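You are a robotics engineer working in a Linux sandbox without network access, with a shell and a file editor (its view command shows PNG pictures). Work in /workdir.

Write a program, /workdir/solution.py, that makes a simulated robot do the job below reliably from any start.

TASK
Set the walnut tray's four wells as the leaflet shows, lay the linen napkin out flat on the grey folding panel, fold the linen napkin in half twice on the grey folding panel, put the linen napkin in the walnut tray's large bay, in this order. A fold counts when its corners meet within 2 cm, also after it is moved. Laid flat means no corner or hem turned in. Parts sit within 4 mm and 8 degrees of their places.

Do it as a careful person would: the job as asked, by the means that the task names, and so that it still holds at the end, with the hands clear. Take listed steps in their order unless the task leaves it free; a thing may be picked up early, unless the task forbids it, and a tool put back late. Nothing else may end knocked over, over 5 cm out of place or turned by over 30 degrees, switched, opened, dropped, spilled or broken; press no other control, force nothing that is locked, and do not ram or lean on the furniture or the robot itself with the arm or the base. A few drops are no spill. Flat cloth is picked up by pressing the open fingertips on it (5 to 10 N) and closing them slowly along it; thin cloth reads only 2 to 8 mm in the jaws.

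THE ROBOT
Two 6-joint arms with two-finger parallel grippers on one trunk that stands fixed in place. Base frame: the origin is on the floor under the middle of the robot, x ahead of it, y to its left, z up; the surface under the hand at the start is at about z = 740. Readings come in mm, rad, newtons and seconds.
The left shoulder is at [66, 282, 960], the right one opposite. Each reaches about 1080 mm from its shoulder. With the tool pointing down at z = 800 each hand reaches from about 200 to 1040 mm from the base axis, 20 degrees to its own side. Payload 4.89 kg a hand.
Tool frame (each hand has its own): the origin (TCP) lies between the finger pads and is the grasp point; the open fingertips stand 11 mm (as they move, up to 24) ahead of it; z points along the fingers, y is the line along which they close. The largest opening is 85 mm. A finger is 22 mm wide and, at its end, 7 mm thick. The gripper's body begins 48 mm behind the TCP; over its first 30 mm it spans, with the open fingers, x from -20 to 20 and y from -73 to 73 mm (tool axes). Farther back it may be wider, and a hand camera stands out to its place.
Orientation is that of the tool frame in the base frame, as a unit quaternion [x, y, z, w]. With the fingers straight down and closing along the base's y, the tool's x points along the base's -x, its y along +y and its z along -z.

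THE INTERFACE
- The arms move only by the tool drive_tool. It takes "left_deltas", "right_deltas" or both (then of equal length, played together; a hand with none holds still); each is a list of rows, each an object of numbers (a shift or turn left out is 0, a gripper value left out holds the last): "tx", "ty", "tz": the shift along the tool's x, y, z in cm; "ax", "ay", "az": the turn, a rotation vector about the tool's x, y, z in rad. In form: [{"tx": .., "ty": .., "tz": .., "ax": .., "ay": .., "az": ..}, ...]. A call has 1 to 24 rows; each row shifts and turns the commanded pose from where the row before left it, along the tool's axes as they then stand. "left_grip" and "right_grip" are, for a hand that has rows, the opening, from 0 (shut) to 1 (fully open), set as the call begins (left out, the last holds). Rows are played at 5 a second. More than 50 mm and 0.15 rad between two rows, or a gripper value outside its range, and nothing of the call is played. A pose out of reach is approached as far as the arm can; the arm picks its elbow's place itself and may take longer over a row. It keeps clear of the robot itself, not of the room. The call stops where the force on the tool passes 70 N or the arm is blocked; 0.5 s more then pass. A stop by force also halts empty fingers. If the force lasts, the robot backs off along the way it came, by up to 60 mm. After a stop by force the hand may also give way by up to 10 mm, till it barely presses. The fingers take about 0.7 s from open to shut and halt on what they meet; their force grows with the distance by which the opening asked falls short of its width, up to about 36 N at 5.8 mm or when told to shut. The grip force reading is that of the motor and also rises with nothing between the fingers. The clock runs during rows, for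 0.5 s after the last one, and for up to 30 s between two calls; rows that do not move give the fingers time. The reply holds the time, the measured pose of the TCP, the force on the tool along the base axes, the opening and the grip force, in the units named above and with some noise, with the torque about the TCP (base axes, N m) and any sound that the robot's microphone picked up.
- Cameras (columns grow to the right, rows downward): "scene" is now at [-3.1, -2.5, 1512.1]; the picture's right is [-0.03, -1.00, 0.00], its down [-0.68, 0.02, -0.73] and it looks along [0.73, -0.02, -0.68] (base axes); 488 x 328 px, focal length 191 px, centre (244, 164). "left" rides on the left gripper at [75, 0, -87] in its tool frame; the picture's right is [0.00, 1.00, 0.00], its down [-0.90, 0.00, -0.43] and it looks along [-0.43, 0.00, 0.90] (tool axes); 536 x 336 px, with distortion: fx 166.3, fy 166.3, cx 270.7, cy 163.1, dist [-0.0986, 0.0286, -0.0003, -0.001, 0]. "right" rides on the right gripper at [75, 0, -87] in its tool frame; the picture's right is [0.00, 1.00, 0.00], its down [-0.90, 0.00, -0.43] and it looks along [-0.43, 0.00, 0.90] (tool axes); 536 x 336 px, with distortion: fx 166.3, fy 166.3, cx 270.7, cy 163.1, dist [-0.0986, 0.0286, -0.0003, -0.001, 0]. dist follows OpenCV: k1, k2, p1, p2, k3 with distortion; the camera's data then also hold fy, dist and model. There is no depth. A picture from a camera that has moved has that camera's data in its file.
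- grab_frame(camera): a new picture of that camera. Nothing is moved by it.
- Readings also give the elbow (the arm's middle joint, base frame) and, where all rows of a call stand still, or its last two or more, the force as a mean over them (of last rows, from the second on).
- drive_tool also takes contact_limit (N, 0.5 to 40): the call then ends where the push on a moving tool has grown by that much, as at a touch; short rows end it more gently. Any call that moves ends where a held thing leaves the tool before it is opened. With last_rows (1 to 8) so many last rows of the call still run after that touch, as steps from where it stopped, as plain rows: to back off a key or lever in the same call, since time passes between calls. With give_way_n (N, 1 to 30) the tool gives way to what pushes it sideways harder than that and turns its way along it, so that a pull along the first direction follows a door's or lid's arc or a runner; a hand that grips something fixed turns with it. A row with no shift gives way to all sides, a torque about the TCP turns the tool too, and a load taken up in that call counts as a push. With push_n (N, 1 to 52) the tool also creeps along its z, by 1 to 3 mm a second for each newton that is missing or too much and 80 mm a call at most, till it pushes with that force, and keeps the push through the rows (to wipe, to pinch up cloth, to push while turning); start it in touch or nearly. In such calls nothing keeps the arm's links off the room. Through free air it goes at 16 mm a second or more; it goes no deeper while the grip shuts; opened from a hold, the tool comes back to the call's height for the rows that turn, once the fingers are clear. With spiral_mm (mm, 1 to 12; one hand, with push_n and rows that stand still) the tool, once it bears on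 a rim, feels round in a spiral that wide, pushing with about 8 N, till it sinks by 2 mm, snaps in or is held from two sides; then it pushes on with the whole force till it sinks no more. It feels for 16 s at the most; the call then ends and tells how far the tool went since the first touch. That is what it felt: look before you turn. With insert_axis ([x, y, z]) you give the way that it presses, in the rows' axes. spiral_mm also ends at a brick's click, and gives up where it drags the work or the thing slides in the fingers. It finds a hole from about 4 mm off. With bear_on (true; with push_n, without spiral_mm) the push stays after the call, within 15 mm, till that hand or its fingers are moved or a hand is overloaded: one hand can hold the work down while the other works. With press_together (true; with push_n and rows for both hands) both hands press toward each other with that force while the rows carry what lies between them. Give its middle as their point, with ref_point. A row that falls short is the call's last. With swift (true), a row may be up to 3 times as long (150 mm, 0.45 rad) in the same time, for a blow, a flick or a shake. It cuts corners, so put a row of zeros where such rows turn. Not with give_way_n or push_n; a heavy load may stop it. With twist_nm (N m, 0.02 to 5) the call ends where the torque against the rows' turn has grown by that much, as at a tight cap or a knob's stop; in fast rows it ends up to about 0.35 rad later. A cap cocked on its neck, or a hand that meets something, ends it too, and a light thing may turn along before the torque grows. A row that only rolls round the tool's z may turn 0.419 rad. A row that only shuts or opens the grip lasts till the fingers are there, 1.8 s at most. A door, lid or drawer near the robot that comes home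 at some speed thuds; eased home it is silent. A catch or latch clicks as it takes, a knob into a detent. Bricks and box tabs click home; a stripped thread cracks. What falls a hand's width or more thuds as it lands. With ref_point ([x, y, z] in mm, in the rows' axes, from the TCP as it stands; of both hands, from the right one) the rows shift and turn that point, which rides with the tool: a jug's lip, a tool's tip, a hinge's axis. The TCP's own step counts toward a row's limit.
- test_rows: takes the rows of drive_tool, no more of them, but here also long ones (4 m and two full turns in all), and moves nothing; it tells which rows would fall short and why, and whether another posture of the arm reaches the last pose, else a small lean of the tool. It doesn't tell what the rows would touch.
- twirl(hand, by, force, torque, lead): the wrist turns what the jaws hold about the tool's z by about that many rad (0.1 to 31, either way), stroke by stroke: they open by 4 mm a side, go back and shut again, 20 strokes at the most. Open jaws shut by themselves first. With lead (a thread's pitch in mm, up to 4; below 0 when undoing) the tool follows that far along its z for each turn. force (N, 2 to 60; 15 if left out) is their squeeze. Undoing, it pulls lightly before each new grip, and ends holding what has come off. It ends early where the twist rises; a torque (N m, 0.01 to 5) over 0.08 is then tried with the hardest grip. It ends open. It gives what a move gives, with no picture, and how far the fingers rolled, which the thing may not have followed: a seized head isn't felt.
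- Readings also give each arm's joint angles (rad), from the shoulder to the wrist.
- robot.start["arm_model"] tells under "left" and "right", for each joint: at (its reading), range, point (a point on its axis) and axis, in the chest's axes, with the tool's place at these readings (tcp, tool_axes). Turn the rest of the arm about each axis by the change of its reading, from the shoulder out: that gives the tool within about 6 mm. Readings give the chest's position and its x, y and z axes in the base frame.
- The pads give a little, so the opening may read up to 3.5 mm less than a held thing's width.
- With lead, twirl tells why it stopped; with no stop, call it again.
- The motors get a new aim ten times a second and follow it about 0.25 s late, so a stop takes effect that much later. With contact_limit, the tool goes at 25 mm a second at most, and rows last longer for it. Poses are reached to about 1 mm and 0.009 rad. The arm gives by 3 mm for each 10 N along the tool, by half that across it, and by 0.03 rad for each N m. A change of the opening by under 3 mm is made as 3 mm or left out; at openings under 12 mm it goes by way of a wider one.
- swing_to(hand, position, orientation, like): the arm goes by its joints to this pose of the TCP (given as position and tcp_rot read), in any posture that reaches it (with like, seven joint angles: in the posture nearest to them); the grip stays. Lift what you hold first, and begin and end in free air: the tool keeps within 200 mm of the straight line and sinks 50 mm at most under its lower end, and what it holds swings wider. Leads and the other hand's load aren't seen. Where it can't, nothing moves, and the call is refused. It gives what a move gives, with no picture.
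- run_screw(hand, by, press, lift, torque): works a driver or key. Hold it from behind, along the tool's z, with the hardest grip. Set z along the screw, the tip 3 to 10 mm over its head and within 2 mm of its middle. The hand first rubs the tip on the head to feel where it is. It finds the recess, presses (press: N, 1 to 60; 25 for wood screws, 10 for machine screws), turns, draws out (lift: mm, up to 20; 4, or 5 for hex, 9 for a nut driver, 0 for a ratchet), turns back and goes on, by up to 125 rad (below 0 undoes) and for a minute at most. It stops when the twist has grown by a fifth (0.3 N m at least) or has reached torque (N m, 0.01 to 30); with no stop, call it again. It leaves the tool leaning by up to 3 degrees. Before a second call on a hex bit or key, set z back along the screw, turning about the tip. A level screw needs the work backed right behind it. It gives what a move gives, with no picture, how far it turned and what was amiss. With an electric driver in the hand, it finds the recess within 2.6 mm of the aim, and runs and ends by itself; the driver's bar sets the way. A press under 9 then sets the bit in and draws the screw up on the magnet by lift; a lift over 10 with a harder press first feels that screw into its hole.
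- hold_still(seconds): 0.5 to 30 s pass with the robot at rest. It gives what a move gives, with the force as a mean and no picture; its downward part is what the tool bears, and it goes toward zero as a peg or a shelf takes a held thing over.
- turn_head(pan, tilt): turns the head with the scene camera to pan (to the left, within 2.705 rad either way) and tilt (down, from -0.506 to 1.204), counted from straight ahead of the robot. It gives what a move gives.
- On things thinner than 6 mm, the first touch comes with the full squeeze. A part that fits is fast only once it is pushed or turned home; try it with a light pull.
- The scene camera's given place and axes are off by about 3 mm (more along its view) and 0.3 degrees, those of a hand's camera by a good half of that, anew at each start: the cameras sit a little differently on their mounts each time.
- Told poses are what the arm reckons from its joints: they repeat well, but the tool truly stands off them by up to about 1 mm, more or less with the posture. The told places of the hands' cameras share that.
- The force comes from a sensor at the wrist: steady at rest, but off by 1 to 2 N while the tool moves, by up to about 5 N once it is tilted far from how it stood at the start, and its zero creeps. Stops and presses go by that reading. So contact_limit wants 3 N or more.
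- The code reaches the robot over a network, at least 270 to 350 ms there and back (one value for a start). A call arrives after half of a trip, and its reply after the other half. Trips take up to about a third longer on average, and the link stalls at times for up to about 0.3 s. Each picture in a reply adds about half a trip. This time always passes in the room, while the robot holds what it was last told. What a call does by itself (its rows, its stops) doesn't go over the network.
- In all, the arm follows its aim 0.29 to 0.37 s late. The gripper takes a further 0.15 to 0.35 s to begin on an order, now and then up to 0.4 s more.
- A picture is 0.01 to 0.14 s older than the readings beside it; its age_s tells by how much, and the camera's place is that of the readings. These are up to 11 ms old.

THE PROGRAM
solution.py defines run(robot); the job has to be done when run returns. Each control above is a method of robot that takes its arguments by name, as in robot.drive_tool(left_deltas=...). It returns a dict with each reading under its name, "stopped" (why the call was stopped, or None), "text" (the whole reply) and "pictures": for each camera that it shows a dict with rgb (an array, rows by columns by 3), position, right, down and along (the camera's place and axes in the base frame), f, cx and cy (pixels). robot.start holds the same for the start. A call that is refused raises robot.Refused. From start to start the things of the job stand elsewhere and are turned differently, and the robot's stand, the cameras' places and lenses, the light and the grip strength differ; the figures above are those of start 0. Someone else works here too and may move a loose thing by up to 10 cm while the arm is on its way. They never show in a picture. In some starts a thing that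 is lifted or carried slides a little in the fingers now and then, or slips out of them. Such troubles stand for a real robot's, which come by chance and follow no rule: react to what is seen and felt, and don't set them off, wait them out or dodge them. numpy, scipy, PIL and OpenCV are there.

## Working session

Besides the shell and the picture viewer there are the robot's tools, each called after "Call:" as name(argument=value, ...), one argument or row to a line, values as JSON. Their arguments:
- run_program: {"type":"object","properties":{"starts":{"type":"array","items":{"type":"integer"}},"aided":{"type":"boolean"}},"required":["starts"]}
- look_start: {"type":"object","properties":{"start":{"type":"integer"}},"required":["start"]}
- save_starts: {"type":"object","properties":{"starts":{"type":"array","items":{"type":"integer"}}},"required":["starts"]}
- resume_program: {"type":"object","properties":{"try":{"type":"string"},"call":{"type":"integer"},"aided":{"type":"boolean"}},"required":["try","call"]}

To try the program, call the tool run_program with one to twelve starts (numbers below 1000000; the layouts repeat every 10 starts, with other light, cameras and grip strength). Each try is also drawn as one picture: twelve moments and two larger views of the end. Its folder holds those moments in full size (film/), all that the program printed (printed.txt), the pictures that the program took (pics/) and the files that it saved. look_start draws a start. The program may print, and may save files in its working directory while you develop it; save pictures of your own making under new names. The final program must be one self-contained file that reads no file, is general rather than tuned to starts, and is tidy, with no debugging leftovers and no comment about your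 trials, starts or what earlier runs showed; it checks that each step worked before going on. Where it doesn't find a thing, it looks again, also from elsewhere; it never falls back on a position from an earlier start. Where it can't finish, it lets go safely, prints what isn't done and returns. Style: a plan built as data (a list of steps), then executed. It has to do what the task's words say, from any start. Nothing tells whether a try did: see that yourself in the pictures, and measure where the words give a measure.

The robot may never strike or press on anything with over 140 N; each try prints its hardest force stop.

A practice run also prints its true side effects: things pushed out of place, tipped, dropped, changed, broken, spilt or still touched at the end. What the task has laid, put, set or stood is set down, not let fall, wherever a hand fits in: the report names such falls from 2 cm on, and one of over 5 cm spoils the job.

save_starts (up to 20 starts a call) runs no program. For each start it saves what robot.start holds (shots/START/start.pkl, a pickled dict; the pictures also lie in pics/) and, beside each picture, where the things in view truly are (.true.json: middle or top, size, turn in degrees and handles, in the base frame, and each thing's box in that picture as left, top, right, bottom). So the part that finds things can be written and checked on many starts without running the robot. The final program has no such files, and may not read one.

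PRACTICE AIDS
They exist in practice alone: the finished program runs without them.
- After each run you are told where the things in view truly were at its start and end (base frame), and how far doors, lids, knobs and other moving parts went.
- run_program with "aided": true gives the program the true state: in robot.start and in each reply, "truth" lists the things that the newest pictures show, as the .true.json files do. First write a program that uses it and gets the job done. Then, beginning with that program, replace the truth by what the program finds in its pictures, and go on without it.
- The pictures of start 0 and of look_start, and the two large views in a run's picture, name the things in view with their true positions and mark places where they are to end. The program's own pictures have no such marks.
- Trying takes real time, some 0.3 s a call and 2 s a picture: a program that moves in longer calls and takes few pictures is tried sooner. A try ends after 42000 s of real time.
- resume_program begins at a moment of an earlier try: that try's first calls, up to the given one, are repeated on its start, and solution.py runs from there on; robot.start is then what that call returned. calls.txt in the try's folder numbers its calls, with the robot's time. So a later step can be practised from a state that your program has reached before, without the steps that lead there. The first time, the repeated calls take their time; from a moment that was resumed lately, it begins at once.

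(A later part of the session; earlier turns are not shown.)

```bash
cd /workdir; cat src/c_serve.py src/e_main.py; cat dev/aid.py dev/wrap.py dev/lg.sh
```

```text
# ---------------------------------------------------------------- the table as last seen

NAPKIN = 300.0
TRAY_MAY_SHIFT, TRAY_MAY_TURN = 44.0, 25.0
SURVEY_SPOTS = {LEFT: [(705.0, 200.0), (700.0, 400.0), (700.0, 0.0), (850.0, 300.0)],
                RIGHT: [(750.0, -440.0), (700.0, -150.0), (700.0, -650.0), (850.0, -350.0)]}


def other(hand):
    return LEFT if hand == RIGHT else RIGHT


class Table:
    """What is known of the things on the table."""

    def __init__(self, rig):
        self.rig = rig
        self.panel = self.tray = self.tray_at_first = None
        self.places = {}
        self.served = []
        self.cloth = np.zeros((0, 2))

    def overviews(self, *hands):
        """Views from high above, one place after the other."""
        for spots in zip(*(SURVEY_SPOTS[hand] for hand in hands)):
            for hand, xy in zip(hands, spots):
                self.make_way(hand, xy)
                yield self.rig.look_down(hand, np.array(xy), 1135.0)

    def make_way(self, hand, xy):
        if gap(self.rig.pose(other(hand)).at, xy) < 450.0:
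            self.rig.rest(other(hand))

    def note(self, view):
        """Take down the loose desserts and the napkin that an overview shows."""
        for dessert in DESSERTS:
            xy = None if dessert in self.served else spot(view, dessert)
            if xy is not None and gap(xy, view.origin) < 420.0:
                self.places[dessert] = xy
        chart = Chart(view, *WORKTOP, TABLE + 8.0, 4.0)
        cloth = chart.largest(chart.orange & ~chart.wood, 30.0)
        if chart.area(cloth) > 0.2 * NAPKIN ** 2:
            self.cloth = chart.xy[::4, ::4][cloth[::4, ::4]]

    def seek(self, dessert):
        self.places.pop(dessert, None)
        for view in self.overviews(LEFT, RIGHT):
            self.note(view)
            if dessert in self.places:
                return
        raise Trouble(f"the {dessert.name} is nowhere seen standing")

    def seek_tray(self):
        for view in self.overviews(RIGHT):
            tray = find_tray(view, like=self.tray if self.served else None)
            if tray is not None and tray.outline_fit(view, 3.0) > 0.15:
                self.set_tray(tray)
                return
        raise Trouble("the tray is nowhere seen")

    def set_tray(self, tray):
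        for dessert in self.served:
            self.places[dessert] = tray.place(self.tray.local(self.places[dessert]))
        self.tray = tray

    def free_wells(self, *beside):
        taken = [self.places[dessert] for dessert in (*self.served, *beside)]
        return [well for well, xy in enumerate(self.tray.place(Tray.WELLS)) if all(gap(xy, t) > 45.0 for t in taken)]

    def look_at_wells(self, yaw=0.0):
        view = self.rig.look_down(RIGHT, self.tray.place(Tray.WELLS.mean(axis=0)), 935.0, yaw)
        self.set_tray(self.tray.fitted(view, self.free_wells()))

    def tray_stands(self, view):
        """Whether a view from close by shows the tray where it was."""
        tray = self.tray.fitted(view)
        moved = max(gap(a, b) for a, b in zip(tray.place(Tray.WELLS), self.tray.place(Tray.WELLS)))
        return tray.outline_fit(view, 3.0) > 0.15 and moved < 6.0

    def obstacles(self, beside=None):
        """Rows of x, y, radius and top for what stands on the table."""
        rows = [(*xy, 12.0, TABLE + 25.0) for xy in self.cloth]
        for dessert, xy in self.places.items():
            if dessert is not beside:
                stacked = dessert in self.served and dessert is RASPBERRY
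                rows.append((*xy, dessert.width / 2 + 1.0, Tray.FLOOR + dessert.height * (2 if stacked else 1)))
        return np.array(rows).reshape(-1, 4)

    def napkin_room(self):
        """The near right and far left corners of where the napkin is to lie."""
        near, left = self.panel[0][0] + 12.0, self.panel[1][1] - 8.0
        return np.array([near, left - NAPKIN]), np.array([near + NAPKIN, left])


def survey(table):
    """Find the panel, the tray and the desserts, and how the right hand's camera sits on its mount."""
    rig, views = table.rig, []
    rig.travel({hand: vantage(hand, np.array(SURVEY_SPOTS[hand][0]), 1135.0, 0.0) for hand in HANDS})
    for view in table.overviews(LEFT, RIGHT):
        views.append(view)
        table.note(view)
        table.panel = find_panel(views)
        if len(views) > 1 and table.panel is not None and len(table.places) == len(DESSERTS):
            break
    if table.panel is None:
        raise Trouble("the panel is nowhere seen")
    table.seek_tray()
    shots = []
    for yaw in (85.0, -85.0):
        rig.travel({RIGHT: vantage(RIGHT, table.tray.place(Tray.WELLS.mean(axis=0)), 935.0, yaw)}, clear=845.0)
        shots.append((rig.picture(RIGHT), rig.pose(RIGHT)))
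    error = mount_error(shots, table.tray)
    if np.linalg.norm(error) < 10.0:
        rig.mount_error[RIGHT] = error
    table.set_tray(table.tray.fitted(View(shots[-1][0], shots[-1][1].axes @ rig.mount_error[RIGHT]), range(4)))
    table.tray_at_first = table.tray


# ---------------------------------------------------------------- room for the napkin

def intrusion(table, tray):
    """How far the tray reaches into the napkin's room and a margin round it."""
    return tray.corners()[:, 1].max() - (table.napkin_room()[0][1] - 22.0)


def tray_aside(table):
    """The least shift and turn of the tray, within what is allowed, that clears the napkin's room best."""
    first = table.tray_at_first
    options = {Tray(first.x, first.y - shift, first.turn + turn): shift + 3.0 * abs(turn)
               for shift in np.linspace(0.0, TRAY_MAY_SHIFT, 12)
               for turn in np.linspace(-TRAY_MAY_TURN, TRAY_MAY_TURN, 21)}
    return min(options, key=lambda tray: 50.0 * max(intrusion(table, tray), 0.0) + options[tray])


def rim_hold(tray, uv, yaw, lean):
    axes = tool_axes(tray.turn + yaw, lean)
    tips = point(tray.place(uv), Tray.FLOOR + 2.0 + 11.0 * abs(axes[2, 0]))
    return Pose(tips - finger_length(10.0) * axes[:, 2], axes)


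def best_rim_hold(tray, goal):
    """Where on the rim the tray can be led to its goal with the least twist on the fingers."""
    shift, turn = np.array(goal[:2]) - tray[:2], math.radians(goal.turn - tray.turn)
    holds = [((side * 123.0, v), yaw) for side in (-1, 1) for v in range(-50, 126, 25) for yaw in (90, -90)]
    holds += [((u, 149.0), yaw) for u in range(-100, 101, 25) for yaw in (0, 180)]
    options = []
    for (uv, yaw), lean in itertools.product(holds, range(-24, 25, 8)):
        poses = [rim_hold(t, uv, yaw, lean) for t in (tray, goal)]
        if all(reaches(RIGHT, raised(pose, z)) and pose.at[0] < FARTHEST for pose in poses for z in (0.0, 60.0)):
            arm = (tray.place(uv) + goal.place(uv) - tray[:2] - goal[:2]) / 2
            twist = abs(turn * (Tray.HALF ** 2).sum() / 3 - across(arm) @ shift)
            options.append((twist + 30.0 * abs(lean), uv, yaw, lean))
    if not options:
        raise Trouble("the tray's rim is out of reach")
    return min(options)[1:]


def make_room(table):
    """Slide the tray a little aside where it lies on the part of the panel that the napkin needs."""
    rig, goal = table.rig, tray_aside(table)
    for _ in range(3):
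        tray = table.tray
        allowed = (gap(tray, table.tray_at_first) < TRAY_MAY_SHIFT + 3.0
                   and abs(wrapped(tray.turn - table.tray_at_first.turn)) < TRAY_MAY_TURN + 2.5)
        if allowed and intrusion(table, tray) < max(intrusion(table, goal), 0.0) + 6.0:
            return
        goal = goal._replace(turn=tray.turn + wrapped(goal.turn - tray.turn))
        hold = best_rim_hold(tray, goal)
        start = rim_hold(tray, *hold)
        rig.travel({RIGHT: raised(start, 20.0)}, clear=845.0, grip=30.0)
        if table.tray_stands(rig.view(RIGHT)) and not rig.move(RIGHT, start, step=8.0, contact_limit=8.0):
            rig.stay([RIGHT], 4, grip=0.0)
            stages = [Tray(*(np.array(tray) + share * (np.array(goal) - tray))) for share in np.linspace(0.1, 1, 10)]
            if rig.opening(RIGHT) > 5.0:
                rig.move(RIGHT, *(rim_hold(stage, *hold) for stage in stages), contact_limit=30.0)
            rig.stay([RIGHT], 2, grip=30.0)
        table.seek_tray()
        table.look_at_wells()


# ---------------------------------------------------------------- the desserts

LIGHTEST_HOLD = 0.35
Sighting = namedtuple("Sighting", "xy foot askew")
Held = namedtuple("Held", "hand dessert height yaw lean")


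def hold_pose(dessert, xy, foot, yaw, lean):
    """The pose in which the hand holds a dessert that stands at xy with its foot at that height."""
    axes = tool_axes(yaw, lean)
    lowest = finger_length(dessert.width) * -axes[2, 2] + 11.0 * abs(axes[2, 0])
    return Pose(point(xy, foot + dessert.tips + lowest), axes)


def can_hold(hand, pose):
    return reaches(hand, pose) and reaches(hand, raised(pose, 75.0))


def clearance(xy, yaw, reach, obstacles):
    """The room between each obstacle and fingers that stand out by reach to both sides of xy."""
    side, apart = across(toward(yaw)), obstacles[:, :2] - xy
    beside = apart - np.clip(apart @ side, -reach, reach)[:, None] * side
    return np.linalg.norm(beside, axis=1) - obstacles[:, 2] - 13.0


def roomiest_yaw(table, hand, dessert, xy, lean, liked):
    """The yaw near the liked one in which the open fingers have room round the dessert, or None."""
    obstacles = table.obstacles(beside=dessert)
    scores = {yaw: np.min(clearance(xy, yaw, dessert.width / 2 + 22.0, obstacles), initial=20.0)
              - 0.04 * abs(wrapped(yaw - liked))
              for yaw in liked + np.arange(-180.0, 180.0, 10.0)
              if can_hold(hand, hold_pose(dessert, xy, TABLE, yaw, lean))}
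    return max(scores, key=scores.get, default=None)


def well_approach(tray, dessert, well):
    """The yaw and lean for setting a dessert into a well, the fingers as near crosswise to the row as can be."""
    options = [(2.0 * abs(lean) + abs(skew) + 0.02 * abs(wrapped(yaw)), wrapped(yaw), lean)
               for way, skew, lean in itertools.product((0, 180), range(-45, 46, 15), range(-28, 29, 4))
               for yaw in [tray.turn + way + skew]
               if can_hold(RIGHT, hold_pose(dessert, tray.place(Tray.WELLS[well]), Tray.FLOOR, yaw, lean))]
    if not options:
        raise Trouble("the well is out of reach")
    return min(options)[1:]


def sight(table, hand, dessert, yaw):
    """Look at a dessert from straight above. None if it is gone from there or the hand is too short."""
    for _ in range(3):
        table.make_way(hand, table.places[dessert])
        view = table.rig.look_down(hand, table.places[dessert], 935.0, yaw)
        xy = spot(view, dessert, near=table.places[dessert])
        if xy is None:
            table.seek(dessert)
            return None
        table.places[dessert] = xy
        if gap(xy, view.origin) < 18.0:
            if np.all(abs(table.tray.local(xy)) < Tray.HALF + dessert.width / 2):
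                foot, askew = Tray.FLOOR + 2.0, True
                if PISTACHIO in table.served and gap(xy, table.places[PISTACHIO]) < 25.0:
                    foot = Tray.FLOOR + PISTACHIO.height
            else:
                share = slate_share(view, xy, dessert, table.panel)
                foot, askew = TABLE + 5.0 * min(share / 0.6, 1.0), 0.1 < share < 0.4
            table.places[dessert] = middle(view, dessert, xy, foot)
            return Sighting(table.places[dessert], foot, askew)
    return None


def pick_up(table, hand, dessert, seen, yaw, lean):
    """Close the fingers gently round the dessert. None if it was not where it had been seen."""
    rig, pose = table.rig, hold_pose(dessert, seen.xy, seen.foot, yaw, lean)
    over = raised(pose, dessert.height - dessert.tips + 10.0)
    rig.travel({hand: over}, clear=848.0, grip=dessert.width + 20.0)
    xy = spot(rig.view(hand), dessert, seen.foot, near=seen.xy)
    if xy is not None and gap(xy, seen.xy) > 15.0:
        table.places[dessert] = xy
        return None
    if not rig.move(hand, pose, step=8.0, contact_limit=6.0):
        for grip in dessert.grips:
            for opening in (dessert.grips[0] + 4.0, grip, None):
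                rig.stay([hand], 1, grip=opening)
            if rig.squeeze(hand) >= dessert.hold:
                break
        if rig.squeeze(hand) > LIGHTEST_HOLD:
            return Held(hand, dessert, rig.pose(hand).at[2] - seen.foot, yaw, lean)
    rig.stay([hand], 2, grip=dessert.width + 20.0)
    rig.move(hand, over, step=20.0)
    return None


def carry(table, held, goal, yaw, floor=TABLE):
    """Carry a dessert low over the table to goal, turning it to yaw and rising only over what is in the way."""
    rig, dessert = table.rig, held.dessert
    start = rig.pose(held.hand)
    rolls = [posture(held.hand, pose)[1] for pose in (start, Pose(point(goal, start.at[2]), tool_axes(yaw, held.lean)))]
    turn = wrapped(yaw - held.yaw)
    turn -= 360.0 * round((turn - rolls[1] + rolls[0]) / 360.0)
    shares = np.linspace(0.0, 1.0, 2 + int(max(gap(start.at, goal) / 25.0, abs(turn) / 8.0)))
    places = start.at[:2] + shares[:, None] * (goal - start.at[:2])
    yaws = held.yaw + shares * turn
    obstacles, floors = table.obstacles(beside=dessert), []
    for xy, angle in zip(places, yaws):
        touched = ((clearance(xy, angle, dessert.width / 2 + 12.0, obstacles) < 4.0)
                   | (np.linalg.norm(obstacles[:, :2] - xy, axis=1) < obstacles[:, 2] + dessert.width / 2 + 7.0))
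        over_tray = np.all(abs(table.tray.local(xy)) < Tray.HALF + 60.0)
        floors.append(np.max(obstacles[touched, 3], initial=max(floor, Tray.RIM if over_tray else TABLE + 5.0)))
    floors = ndimage.maximum_filter1d(floors, 3, mode="nearest")
    steps = abs(np.subtract.outer(range(len(shares)), range(len(shares))))
    heights = np.max(floors - 15.0 * steps, axis=1) + 12.0 + held.height
    stop = rig.move(held.hand, *(Pose(point(xy, z), tool_axes(angle, held.lean))
                                 for xy, z, angle in zip(places, heights, yaws)), step=30.0)
    table.places[dessert] = rig.pose(held.hand).at[:2]
    return None if stop else held._replace(yaw=yaw)


def let_go(table, hand, dessert):
    rig = table.rig
    rig.stay([hand], 2, grip=dessert.width + 12.0)
    rig.move(hand, at_height(rig.pose(hand), max(rig.pose(hand).at[2], 848.0)), step=25.0)


def set_down(table, held, xy, foot):
    """Lower a dessert till it stands and let go. Gives by how much it came to rest too high."""
    rig, hand = table.rig, held.hand
    pose = Pose(point(xy, foot + held.height), tool_axes(held.yaw, held.lean))
    deepest = -6.0 if rig.squeeze(hand) > 10.0 else 0.3
    for height, step in ((12.0, 15.0), (7.0, 3.0), (deepest, 1.2)):
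        if rig.move(hand, raised(pose, height), step=step, contact_limit=3.5):
            break
    too_high = rig.pose(hand).at[2] - pose.at[2]
    table.places[held.dessert] = np.array(xy)
    let_go(table, hand, held.dessert)
    return too_high


def free_spot(table, hand, dessert):
    """A clear place on the panel that both hands reach."""
    spots = [np.array([x, table.panel[1][1] - inset]) for x in (740.0, 680.0, 780.0) for inset in range(80, 300, 40)]
    obstacles = table.obstacles(beside=dessert)

    def worth(xy):
        room = np.min(np.linalg.norm(obstacles[:, :2] - xy, axis=1) - obstacles[:, 2], initial=90.0)
        return min(room, np.max(abs(table.tray.local(xy)) - Tray.HALF)) - 0.05 * abs(xy[1] + 50.0)
    return max((xy for xy in spots if can_hold(hand, hold_pose(dessert, xy, TABLE, 0.0, 0.0))), key=worth)


def to_panel(table, held):
    """Stand a held dessert upright on the panel."""
    xy = free_spot(table, held.hand, held.dessert)
    table.make_way(held.hand, xy)
    fits = [yaw for yaw in (held.yaw, 0.0) if can_hold(held.hand, hold_pose(held.dessert, xy, TABLE, yaw, held.lean))]
    carried = carry(table, held, xy, fits[0] if fits else 0.0)
    if carried:
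        set_down(table, carried, xy, TABLE)
    else:
        let_go(table, held.hand, held.dessert)


def to_well(table, held, well, foot, yaw):
    """Set a held dessert into a well. Gives by how much it came to rest too high, or None if it did not get there."""
    xy, side = table.tray.place(Tray.WELLS[well]), across(toward(table.tray.turn))
    ways_in = [way for way in (xy + 70.0 * side, xy - 70.0 * side)
               if can_hold(RIGHT, hold_pose(held.dessert, way, foot, yaw, held.lean))]
    way_in = min(ways_in, key=lambda way: gap(way, table.places[held.dessert]), default=xy)
    carried = carry(table, held, way_in, yaw)
    if carried and not table.tray_stands(table.rig.view(RIGHT)):
        to_panel(table, carried)
        table.seek_tray()
        table.look_at_wells()
        return None
    carried = carried and carry(table, carried, xy, yaw, floor=foot)
    if not carried:
        let_go(table, RIGHT, held.dessert)
        return None
    return set_down(table, carried, xy, foot)


def offset_from_well(table, dessert, well, foot, yaw):
    """How far the dessert is seen to stand off the middle of its well."""
    view = table.rig.look_down(RIGHT, table.tray.place(Tray.WELLS[well]), 935.0, yaw)
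    if not table.tray_stands(view):
        table.seek_tray()
        view = table.rig.look_down(RIGHT, table.tray.place(Tray.WELLS[well]), 935.0, yaw)
    xy = spot(view, dessert, foot, near=table.places[dessert])
    if xy is None:
        return math.inf
    table.places[dessert] = middle(view, dessert, xy, foot)
    table.set_tray(table.tray.fitted(view, table.free_wells(dessert)))
    return gap(table.places[dessert], table.tray.place(Tray.WELLS[well]))


def serve(table, dessert, well, on=None):
    """Set a dessert into a well, or on the dessert in it. Where it cannot go straight, it goes by way of the panel."""
    foot = Tray.FLOOR + (on.height if on else 0.0)
    doubts = 0
    for _ in range(14):
        if dessert not in table.places:
            table.seek(dessert)
        yaw, lean = well_approach(table.tray, dessert, well)
        xy = table.places[dessert]
        direct = can_hold(RIGHT, hold_pose(dessert, xy + 25.0 * unit(xy - SHOULDER[RIGHT][:2]), TABLE, 0.0, 0.0))
        hand = RIGHT if direct or xy[1] < -150.0 else LEFT
        liked = yaw if hand == RIGHT else 0.0
        seen = sight(table, hand, dessert, liked)
        if seen is None:
            continue
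        straight = hand == RIGHT and not seen.askew
        for grip_lean in ([lean] if straight else []) + [0.0, 8.0, 16.0, 24.0]:
            grip_yaw = roomiest_yaw(table, hand, dessert, seen.xy, grip_lean, liked)
            if grip_yaw is not None:
                break
        else:
            raise Trouble(f"the {dessert.name} is out of reach")
        held = pick_up(table, hand, dessert, seen, grip_yaw, grip_lean)
        if held and not (straight and grip_lean == lean):
            to_panel(table, held)
        elif held:
            too_high = to_well(table, held, well, foot, yaw)
            if too_high is not None and offset_from_well(table, dessert, well, foot, yaw) < 2.8:
                doubts += 1
                if too_high < 2.5 or doubts > 2:
                    table.served.append(dessert)
                    return
    raise Trouble(f"the {dessert.name} does not sit in its place")


# ---------------------------------------------------------------- the plan

# The wells count from the left for someone who has them in front of the bay, as on the leaflet.
PLAN = [
    ("look over the table", survey, ()),
    ("make room on the panel", make_room, ()),
    ("espresso tumbler into the first well", serve, (TUMBLER, 0)),
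    ("mousse glass into the second well", serve, (MOUSSE, 1)),
    ("fluted cake into the third well", serve, (CAKE, 2)),
    ("pistachio macaron into the fourth well", serve, (PISTACHIO, 3)),
    ("raspberry macaron onto the pistachio one", serve, (RASPBERRY, 3, PISTACHIO)),
    #NAPKIN#
]


def let_go_safely(rig):
    """Lower whatever the hands still hold, open them and take them clear."""
    holding = [hand for hand in HANDS if 0.5 < rig.opening(hand) < 60.0]
    if holding:
        rig.follow([{hand: at_height(rig.pose(hand), TABLE + 35.0) for hand in holding}], contact_limit=4.0)
        for hand in holding:
            rig.stay([hand], 2, grip=rig.opening(hand) + 15.0)
    rig.rest(*HANDS)


def run(robot):
    rig = Rig(robot)
    table = Table(rig)
    for number, (_, action, arguments) in enumerate(PLAN):
        try:
            action(table, *arguments)
        except (Trouble, robot.Refused) as trouble:
            print(f"Stopped: {trouble}. Not done:", "; ".join(step[0] for step in PLAN[number:]))
            try:
                let_go_safely(rig)
            except (Trouble, robot.Refused) as further:
                print(f"The hands may not be clear: {further}")
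            return
    rig.rest(*HANDS)
    print("All steps are done.")


# ---------------------------------------------------------------- dev helpers
import pickle,sys,traceback
SHOTS=[]; TRUTH={}; LOG=[]
def _take(T):
    T=T.get('things') if isinstance(T,dict) else T
    for t in T or []: TRUTH[t['name']]=t
def _picture(self,camera):
    r=self.robot.grab_frame(camera=camera); _take(r.get('truth'))
    f=sys._getframe(1); names=[]
    while f and len(names)<4: names.append(f.f_code.co_name); f=f.f_back
    tag=[n for n in names if n not in('view','look_down','<genexpr>','<listcomp>','<dictcomp>','w')][0]
    SHOTS.append(dict(tag=tag,t=self.readings['clock'],cam=camera,pic=r['pictures'][camera],truth=dict(TRUTH),pose=tuple(self.pose(camera)) if camera!='scene' else None,err=self.mount_error.get(camera)))
    log(f'   pic#{len(SHOTS)-1}',camera,tag)
    return r['pictures'][camera]
Rig.picture=_picture
def fmt(x):
    if isinstance(x,Dessert): return x.name[:4]
    if isinstance(x,(float,np.floating)): return f'{x:.1f}'
    if isinstance(x,(tuple,list,np.ndarray)): return '('+' '.join(fmt(y) for y in x)+')' if len(x)<9 else '..'
    if isinstance(x,dict): return '{'+' '.join(f'{k}:{fmt(v)}' for k,v in x.items())+'}'
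    return str(x) if isinstance(x,(str,int,bool,np.bool_,np.integer,type(None))) else ''
RIG=[]
def log(*a): LOG.append((f"{RIG[0].readings['clock']:.0f} " if RIG else '')+' '.join(fmt(x) for x in a))
_init=Rig.__init__
def _i(self,robot): _init(self,robot); RIG[:]=[self]; _take(robot.start.get('truth'))
Rig.__init__=_i
_play=Rig._play
def _p(self,rows,grip,how):
    s=_play(self,rows,grip,how)
    if s and not('contact_limit' in how and 'left the tool' not in s and 'block' not in s): log('   STOP',s[:90])
    return s
Rig._play=_p
def traced(*names):
    G=globals()
    for n in names:
        def mk(f,n):
            def w(*a,**k):
                r=f(*a,**k); rd=RIG[0].readings
                log(n,*[x for x in a if isinstance(x,(str,Dessert))],'->',r,*([(rd['left_opening'],rd['left_gripper_force'],rd['right_opening'],rd['right_gripper_force'])] if n in('pick_up','pinch') else []))
                return r
            return w
        if n in G: G[n]=mk(G[n],n)
def dump():
    pickle.dump(SHOTS,open('shots.pkl','wb')); open('log.txt','w').write('\n'.join(LOG)+'\n')
def layout():
    return {92:0,-48:1,147:2,-165:3,103:4,164:5,-95:6,-41:7,109:8,113:9}[int(round(TRUTH['walnut tray']['yaw']))]
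def top(v,x0,x1,y0,y1,z=740,res=1.):
    X,Y=np.meshgrid(np.arange(x1,x0,-res),np.arange(y1,y0,-res),indexing='ij')
    uv=v.pixels(np.stack([X,Y,X*0+z],-1)).astype(np.float32)
    return cv2.remap(v.rgb,uv[...,0],uv[...,1],cv2.INTER_CUBIC).clip(0,255).astype(np.uint8)

traced('sight','pick_up','set_down','offset_from_well','tray_aside','best_rim_hold','mount_error','find_tray','pinch')
_ts=Table.tray_stands
def _t(self,view):
    r=_ts(self,view); t=self.tray.fitted(view); log('tray_stands',r,round(gap(t,self.tray),1),f'{t.outline_fit(view,3.):.2f}'); return r
Table.tray_stands=_t
_carry=carry
def carry(table,held,*a,**k):
    r=_carry(table,held,*a,**k); log('carry',r is not None,table.rig.opening(held.hand),table.rig.squeeze(held.hand)); return r
_run=run
def run(robot):
    try: _run(robot)
    except Exception: print(traceback.format_exc()[-500:])
    finally: dump()
#!/bin/bash
# lg.sh run pattern starts...
r=$1; p=$2; shift 2
for s in "$@"; do echo == $s; grep -v 'pic#\|pinch ->\|quad\| start \|UNREACH' /workdir/runs/${r}_start$s/log.txt | sed 's/ moved.*//' | grep -E "$p" | cut -c1-130; done
```

```bash
cd /workdir; cat src/b_see.py
```

```text
# ---------------------------------------------------------------- seeing

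class Colours:
    """Sampled colours as brightness and as log ratios of red and of blue to green."""

    def __init__(self, rgb):
        red, green, blue = np.moveaxis(np.maximum(np.nan_to_num(rgb), 0.0) + 4.0, -1, 0)
        self.seen = np.isfinite(rgb[..., 0])
        self.light = (red + green + blue) / 3.0
        self.red, self.blue = np.log(red / green), np.log(blue / green)
        self.warmth = self.red - self.blue
        self.neutral = self.seen & (abs(self.red) < 0.17) & (abs(self.blue) < 0.2)
        self.table = (self.red < -0.15) & (self.blue > 0.15)
        self.wood = (self.red > 0.12) & (self.blue < 0.03) & (self.blue > -0.45)
        self.orange = (self.red > 0.12) & (self.blue < -0.3)
        self.green = (self.red < -0.07) & (self.blue < -0.28)
        self.pink = (self.red > 0.28) & (self.blue > 0.08)


def sample(view, points):
    """The picture's colours at points of the room, NaN outside the picture."""
    pixels = view.pixels(points).astype(np.float32)
    grid = pixels.reshape(-1, pixels.shape[-2], 2)
    rgb = cv2.remap(view.rgb, grid[..., 0], grid[..., 1], cv2.INTER_LINEAR,
                    borderMode=cv2.BORDER_CONSTANT, borderValue=(np.nan,) * 3)
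    return rgb.reshape(*pixels.shape[:-1], 3)


class Chart(Colours):
    """A picture redrawn as seen from straight above, true to scale at the height z."""

    def __init__(self, view, low, high, z, cell):
        self.low, self.cell = np.array(low, float), cell
        self.xy = np.stack(np.meshgrid(np.arange(low[0], high[0], cell), np.arange(low[1], high[1], cell),
                                       indexing="ij"), -1)
        super().__init__(sample(view, point(self.xy, z)))

    def ring_mean(self, values, inner, outer):
        """The mean of values over a ring round every cell."""
        half = int(outer / self.cell) + 1
        radius = np.hypot(*np.mgrid[-half:half + 1, -half:half + 1]) * self.cell
        ring = ((radius >= inner) & (radius <= outer)).astype(np.float32)
        return cv2.filter2D(values.astype(np.float32), -1, ring / ring.sum(), borderType=cv2.BORDER_CONSTANT)

    def all_round(self, values, radius, count=16):
        """The values at that distance from every cell, one layer for each direction."""
        return np.array([ndimage.shift(values, step / self.cell, order=1, mode="nearest")
                         for step in circle((0.0, 0.0), radius, count)])

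    def largest(self, mask, speck):
        """The largest patch of a mask with its holes filled, ignoring whatever is narrower than speck."""
        size = max(int(speck / self.cell), 1)
        labels, count = ndimage.label(ndimage.binary_opening(mask, np.ones((size, size))))
        if not count:
            return np.zeros_like(mask)
        return ndimage.binary_fill_holes(labels == 1 + np.argmax(np.bincount(labels.ravel())[1:]))

    def area(self, mask):
        return mask.sum() * self.cell ** 2


WORKTOP = (520.0, -860.0), (1060.0, 600.0)


def circle(centre, radii, count=48):
    angles = np.linspace(0.0, 2 * math.pi, count, endpoint=False)
    return np.asarray(centre)[:2] + np.multiply.outer(radii, np.stack([np.cos(angles), np.sin(angles)], -1))


def best_near(cost, start, steps):
    """The minimum of cost near start, for first steps of the given sizes."""
    start = np.asarray(start, float)
    simplex = np.vstack([start, start + np.diag(steps)])
    return optimize.minimize(cost, start, method="Nelder-Mead",
                             options={"initial_simplex": simplex, "xatol": 0.03, "fatol": 1e-4}).x


def tumbler_likeness(chart):
    inside, rim, outside = (chart.all_round(chart.light, radius) + 1.0 for radius in (18.0, 26.0, 33.0))
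    hollow, edged = (np.clip(8.0 * (1.0 - darker / rim), -0.5, 1.0).mean(axis=0) for darker in (inside, outside))
    plain = np.clip(5.0 * chart.ring_mean(chart.neutral, 0, 27) - 3.5, 0.0, 1.0)
    return np.maximum(hollow, 0.0) ** 2 * np.clip(edged / 0.7, 0.0, 1.0) * plain


def mousse_likeness(chart):
    berry = np.minimum(chart.ring_mean(chart.red > 0.35, 0, 11) / 0.2, 1.0)
    cream = chart.neutral & (chart.light > 0.75 * ndimage.maximum_filter(chart.light, int(50 / chart.cell)))
    rim = np.clip(chart.ring_mean(cream, 13, 19) - 0.4 * chart.ring_mean(cream, 24, 30), 0.0, 1.0)
    return 1.2 * berry * rim ** 2


def cake_likeness(chart):
    top = chart.ring_mean(chart.light, 3, 11) + 1.0
    crust = np.clip(4.0 * (top - chart.ring_mean(chart.light, 15, 19)) / top, 0.0, 1.0)
    crust *= np.clip(chart.ring_mean(chart.red > 0.15, 11, 17) / 0.85, 0.0, 1.0) ** 3
    return crust * (chart.ring_mean(chart.orange, 0, 11) - 2.0 * chart.ring_mean(chart.orange, 24, 32))


def macaron_likeness(colour):
    def likeness(chart):
        shell = getattr(chart, colour)
        return chart.ring_mean(shell, 0, 21) - 0.5 * chart.ring_mean(shell, 24, 30)
    return likeness


# grips: ever narrower openings, tried till it is held with the force hold; tips: the fingertips' height over its foot;
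# face and rings: the height and the radii of what shows its middle from above
Dessert = namedtuple("Dessert", "name width height grips hold tips face rings likeness")
CAKE_GRIPS = tuple(np.arange(39.2, 36.5, -0.4))
MACARON_GRIPS = tuple(np.arange(43.8, 42.1, -0.2))
TUMBLER = Dessert("espresso tumbler", 56.0, 56.0, (50.0,), 10.0, 24.0, 56.0, (20.0, 30.0), tumbler_likeness)
MOUSSE = Dessert("mousse glass", 46.0, 52.0, (40.0,), 10.0, 18.0, 41.0, (15.0, 24.0), mousse_likeness)
CAKE = Dessert("fluted cake", 40.0, 41.0, CAKE_GRIPS, 1.1, 10.0, 38.0, (4.0, 19.0), cake_likeness)
PISTACHIO = Dessert("pistachio macaron", 44.0, 23.0, MACARON_GRIPS, 1.3, 7.0, 18.0, (18.0, 24.0),
                    macaron_likeness("green"))
RASPBERRY = PISTACHIO._replace(name="raspberry macaron", likeness=macaron_likeness("pink"))
DESSERTS = TUMBLER, MOUSSE, CAKE, PISTACHIO, RASPBERRY


def spot(view, dessert, foot=TABLE + 2.5, near=None, within=150.0):
    """Where a dessert stands upright in the picture, or None."""
    box = WORKTOP if near is None else (near[:2] - within - 40.0, near[:2] + within + 40.0)
    chart = Chart(view, *box, foot + dessert.face, 2.0 if near is None else 1.5)
    likeness = dessert.likeness(chart) * (chart.ring_mean(chart.seen, 0, 24) > 0.9)
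    if near is not None:
        away = np.linalg.norm(chart.xy - near[:2], axis=-1)
        likeness = np.where((likeness > 0.5) & (away < within), likeness + 0.002 * (within - away), 0.0)
    best = np.unravel_index(np.argmax(likeness), likeness.shape)
    return chart.xy[best] if likeness[best] > 0.5 else None


def middle(view, dessert, guess, foot):
    """The point near guess round which the dessert, seen from above, looks alike on all sides."""
    radii = np.arange(*dessert.rings, 0.7)

    def unevenness(xy):
        rgb = np.nan_to_num(sample(view, point(circle(xy, radii), foot + dessert.face)))
        return np.abs(rgb - np.median(rgb, axis=1, keepdims=True)).mean()
    start = min((guess + np.array(step) for step in itertools.product((-2.0, 0.0, 2.0), repeat=2)), key=unevenness)
    return best_near(unevenness, start, (1.0, 1.0))


def slate_share(view, xy, dessert, panel):
    """How much of the ground round a dessert, seen from above, is the slate."""
    above = view.origin[2] - TABLE
    ring = circle(xy, dessert.width / 2 * above / (above - dessert.height) + 5.0)
    ground = Colours(sample(view, point(ring, TABLE + 2.5)))
    return np.mean(~ground.table & (ring[:, 1] > panel[1][1] + 4.0) & (ring[:, 0] > panel[0][0] - 30.0))


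class Tray(namedtuple("Tray", "x y turn")):
    """The tray's place. In its own axes the wells run along +u, left to right, and the bay lies toward +v."""

    HALF = np.array([128.0, 154.0])
    BAY_FROM, BAY_MIDDLE = -80.0, (0.0, 38.0)
    FLOOR, BOARD, RIM = TABLE + 7.0, TABLE + 11.0, TABLE + 17.0
    WELLS = np.array([[-93.5, -117.5], [-29.0, -117.5], [32.5, -117.5], [93.5, -117.5]])
    WELL_RADII = 21.7, 22.7, 22.9, 24.2

    def place(self, uv):
        u = toward(self.turn)
        return np.array(self[:2]) + np.asarray(uv, float) @ np.array([u, across(u)])

    def local(self, xy):
        u = toward(self.turn)
        return (np.asarray(xy, float)[..., :2] - self[:2]) @ np.array([u, across(u)]).T

    def corners(self):
        return self.place(self.HALF * np.array([[-1, -1], [1, -1], [1, 1], [-1, 1]]))

    def outline_fit(self, view, width=1.5):
        """How well the tray's outline parts wood from ground in the picture."""
        share = np.linspace(-0.95, 0.95, 50)
        normals = np.repeat([[1.0, 0.0], [-1.0, 0.0], [0.0, 1.0], [0.0, -1.0]], len(share), axis=0)
        edge = (normals + np.tile(share, 4)[:, None] * abs(normals[:, ::-1])) * self.HALF
        wall_shows = np.sum((self.local(view.origin) - edge) * normals, -1) > 0.0
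        z = np.where(wall_shows, TABLE, np.where(edge[:, 1] > self.BAY_FROM, self.RIM, self.BOARD))
        inner, outer = (Colours(sample(view, point(self.place(edge + side * normals), z))) for side in (-width, width))
        step = np.clip(inner.warmth, -0.1, 0.4) - np.clip(outer.warmth, -0.1, 0.4)
        usable = inner.seen & outer.seen & ~(inner.neutral & outer.neutral & (inner.light + outer.light < 150.0))
        return np.sum(step * usable) / max(usable.sum(), 60)

    def wells_fit(self, view, wells=range(4), width=0.8):
        """How well the rims of these wells show in the picture."""
        total = 0.0
        for well in wells:
            radii = self.WELL_RADII[well] + np.array([-width, width])
            rim = Colours(sample(view, point(circle(self.place(self.WELLS[well]), radii), self.BOARD)))
            step = np.clip(np.log(rim.light[1] / rim.light[0]), -0.08, 0.15)
            total += np.mean(step * rim.seen.all(axis=0) * (rim.warmth.min(axis=0) > 0.15))
        return total / 4.0

    def fitted(self, view, wells=()):
        """This place adjusted to the picture, by the outline and the given empty wells."""
        tray = self
        for width in (8.0, 3.0):
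            tray = Tray(*best_near(lambda p: -Tray(*p).outline_fit(view, width), tray, (width, width, width / 3)))
        return Tray(*best_near(lambda p: -Tray(*p).outline_fit(view) - 2.0 * Tray(*p).wells_fit(view, wells),
                               tray, (1.0, 1.0, 0.4)))


def find_tray(view, like=None):
    """The tray's place in a picture that shows it whole, or None. With like, the turn nearest to that one."""
    chart = Chart(view, *WORKTOP, Tray.BOARD, 3.0)
    wood = chart.largest(chart.wood, 18.0)
    if not 0.6 < chart.area(wood) / (4 * Tray.HALF.prod()) < 1.3:
        return None
    centre, _, turn = cv2.minAreaRect(chart.xy[wood].astype(np.float32))
    trays = [Tray(*centre, wrapped(turn + quarter)) for quarter in (0, 90, 180, 270)]
    if like is not None:
        return min(trays, key=lambda tray: abs(wrapped(tray.turn - like.turn))).fitted(view)
    return max((tray.fitted(view) for tray in trays),
               key=lambda tray: tray.outline_fit(view, 3.0) + 4.0 * tray.wells_fit(view, width=2.0))


PANEL_SIZE = 420.0


def find_panel(views):
    """The near right and far left corners of the grey panel, or None."""
    votes = 0.0
    for view in views:
        chart = Chart(view, WORKTOP[0], (1160.0, WORKTOP[1][1]), TABLE, 2.0)
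        grey = chart.largest(chart.neutral & (chart.light > 1.15 * np.median(chart.light[chart.table]))
                             & (chart.xy[..., 0] > chart.xy[chart.largest(chart.table, 10.0)][:, 0].min() + 20.0), 40.0)
        votes = votes + grey - chart.table.astype(np.float32)
    size = int(PANEL_SIZE / chart.cell)
    score = cv2.matchTemplate(votes.astype(np.float32), np.ones((size, size), np.float32), cv2.TM_CCORR)
    best = np.unravel_index(np.argmax(score), score.shape)
    return (chart.xy[best], chart.xy[best] + PANEL_SIZE) if score[best] > 0.4 * size * size else None


def mount_error(shots, tray):
    """How far the hand's camera sits off its told place (tool axes), from (picture, pose) shots of the empty tray."""
    def misfit(p):
        views = [View(picture, pose.axes @ p[3:]) for picture, pose in shots]
        return -sum(Tray(*p[:3]).outline_fit(view) + 2.0 * Tray(*p[:3]).wells_fit(view) for view in views)
    singles = [tray.fitted(View(picture), range(4)) for picture, _ in shots]
    wells = np.concatenate([single.place(Tray.WELLS.mean(axis=0)) for single in singles])
    terms = np.vstack([np.hstack([np.eye(2), -pose.axes[:2, :2]]) for _, pose in shots])
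    solved = np.linalg.lstsq(terms, wells, rcond=None)[0]
    turned = Tray(0.0, 0.0, singles[0].turn)
    found = [*(solved[:2] - turned.place(Tray.WELLS.mean(axis=0))), turned.turn, *solved[2:], 0.0]
    for _ in range(2):
        found = best_near(misfit, found, (0.7, 0.7, 0.3, 0.7, 0.7, 1.0))
    return found[3:]
```

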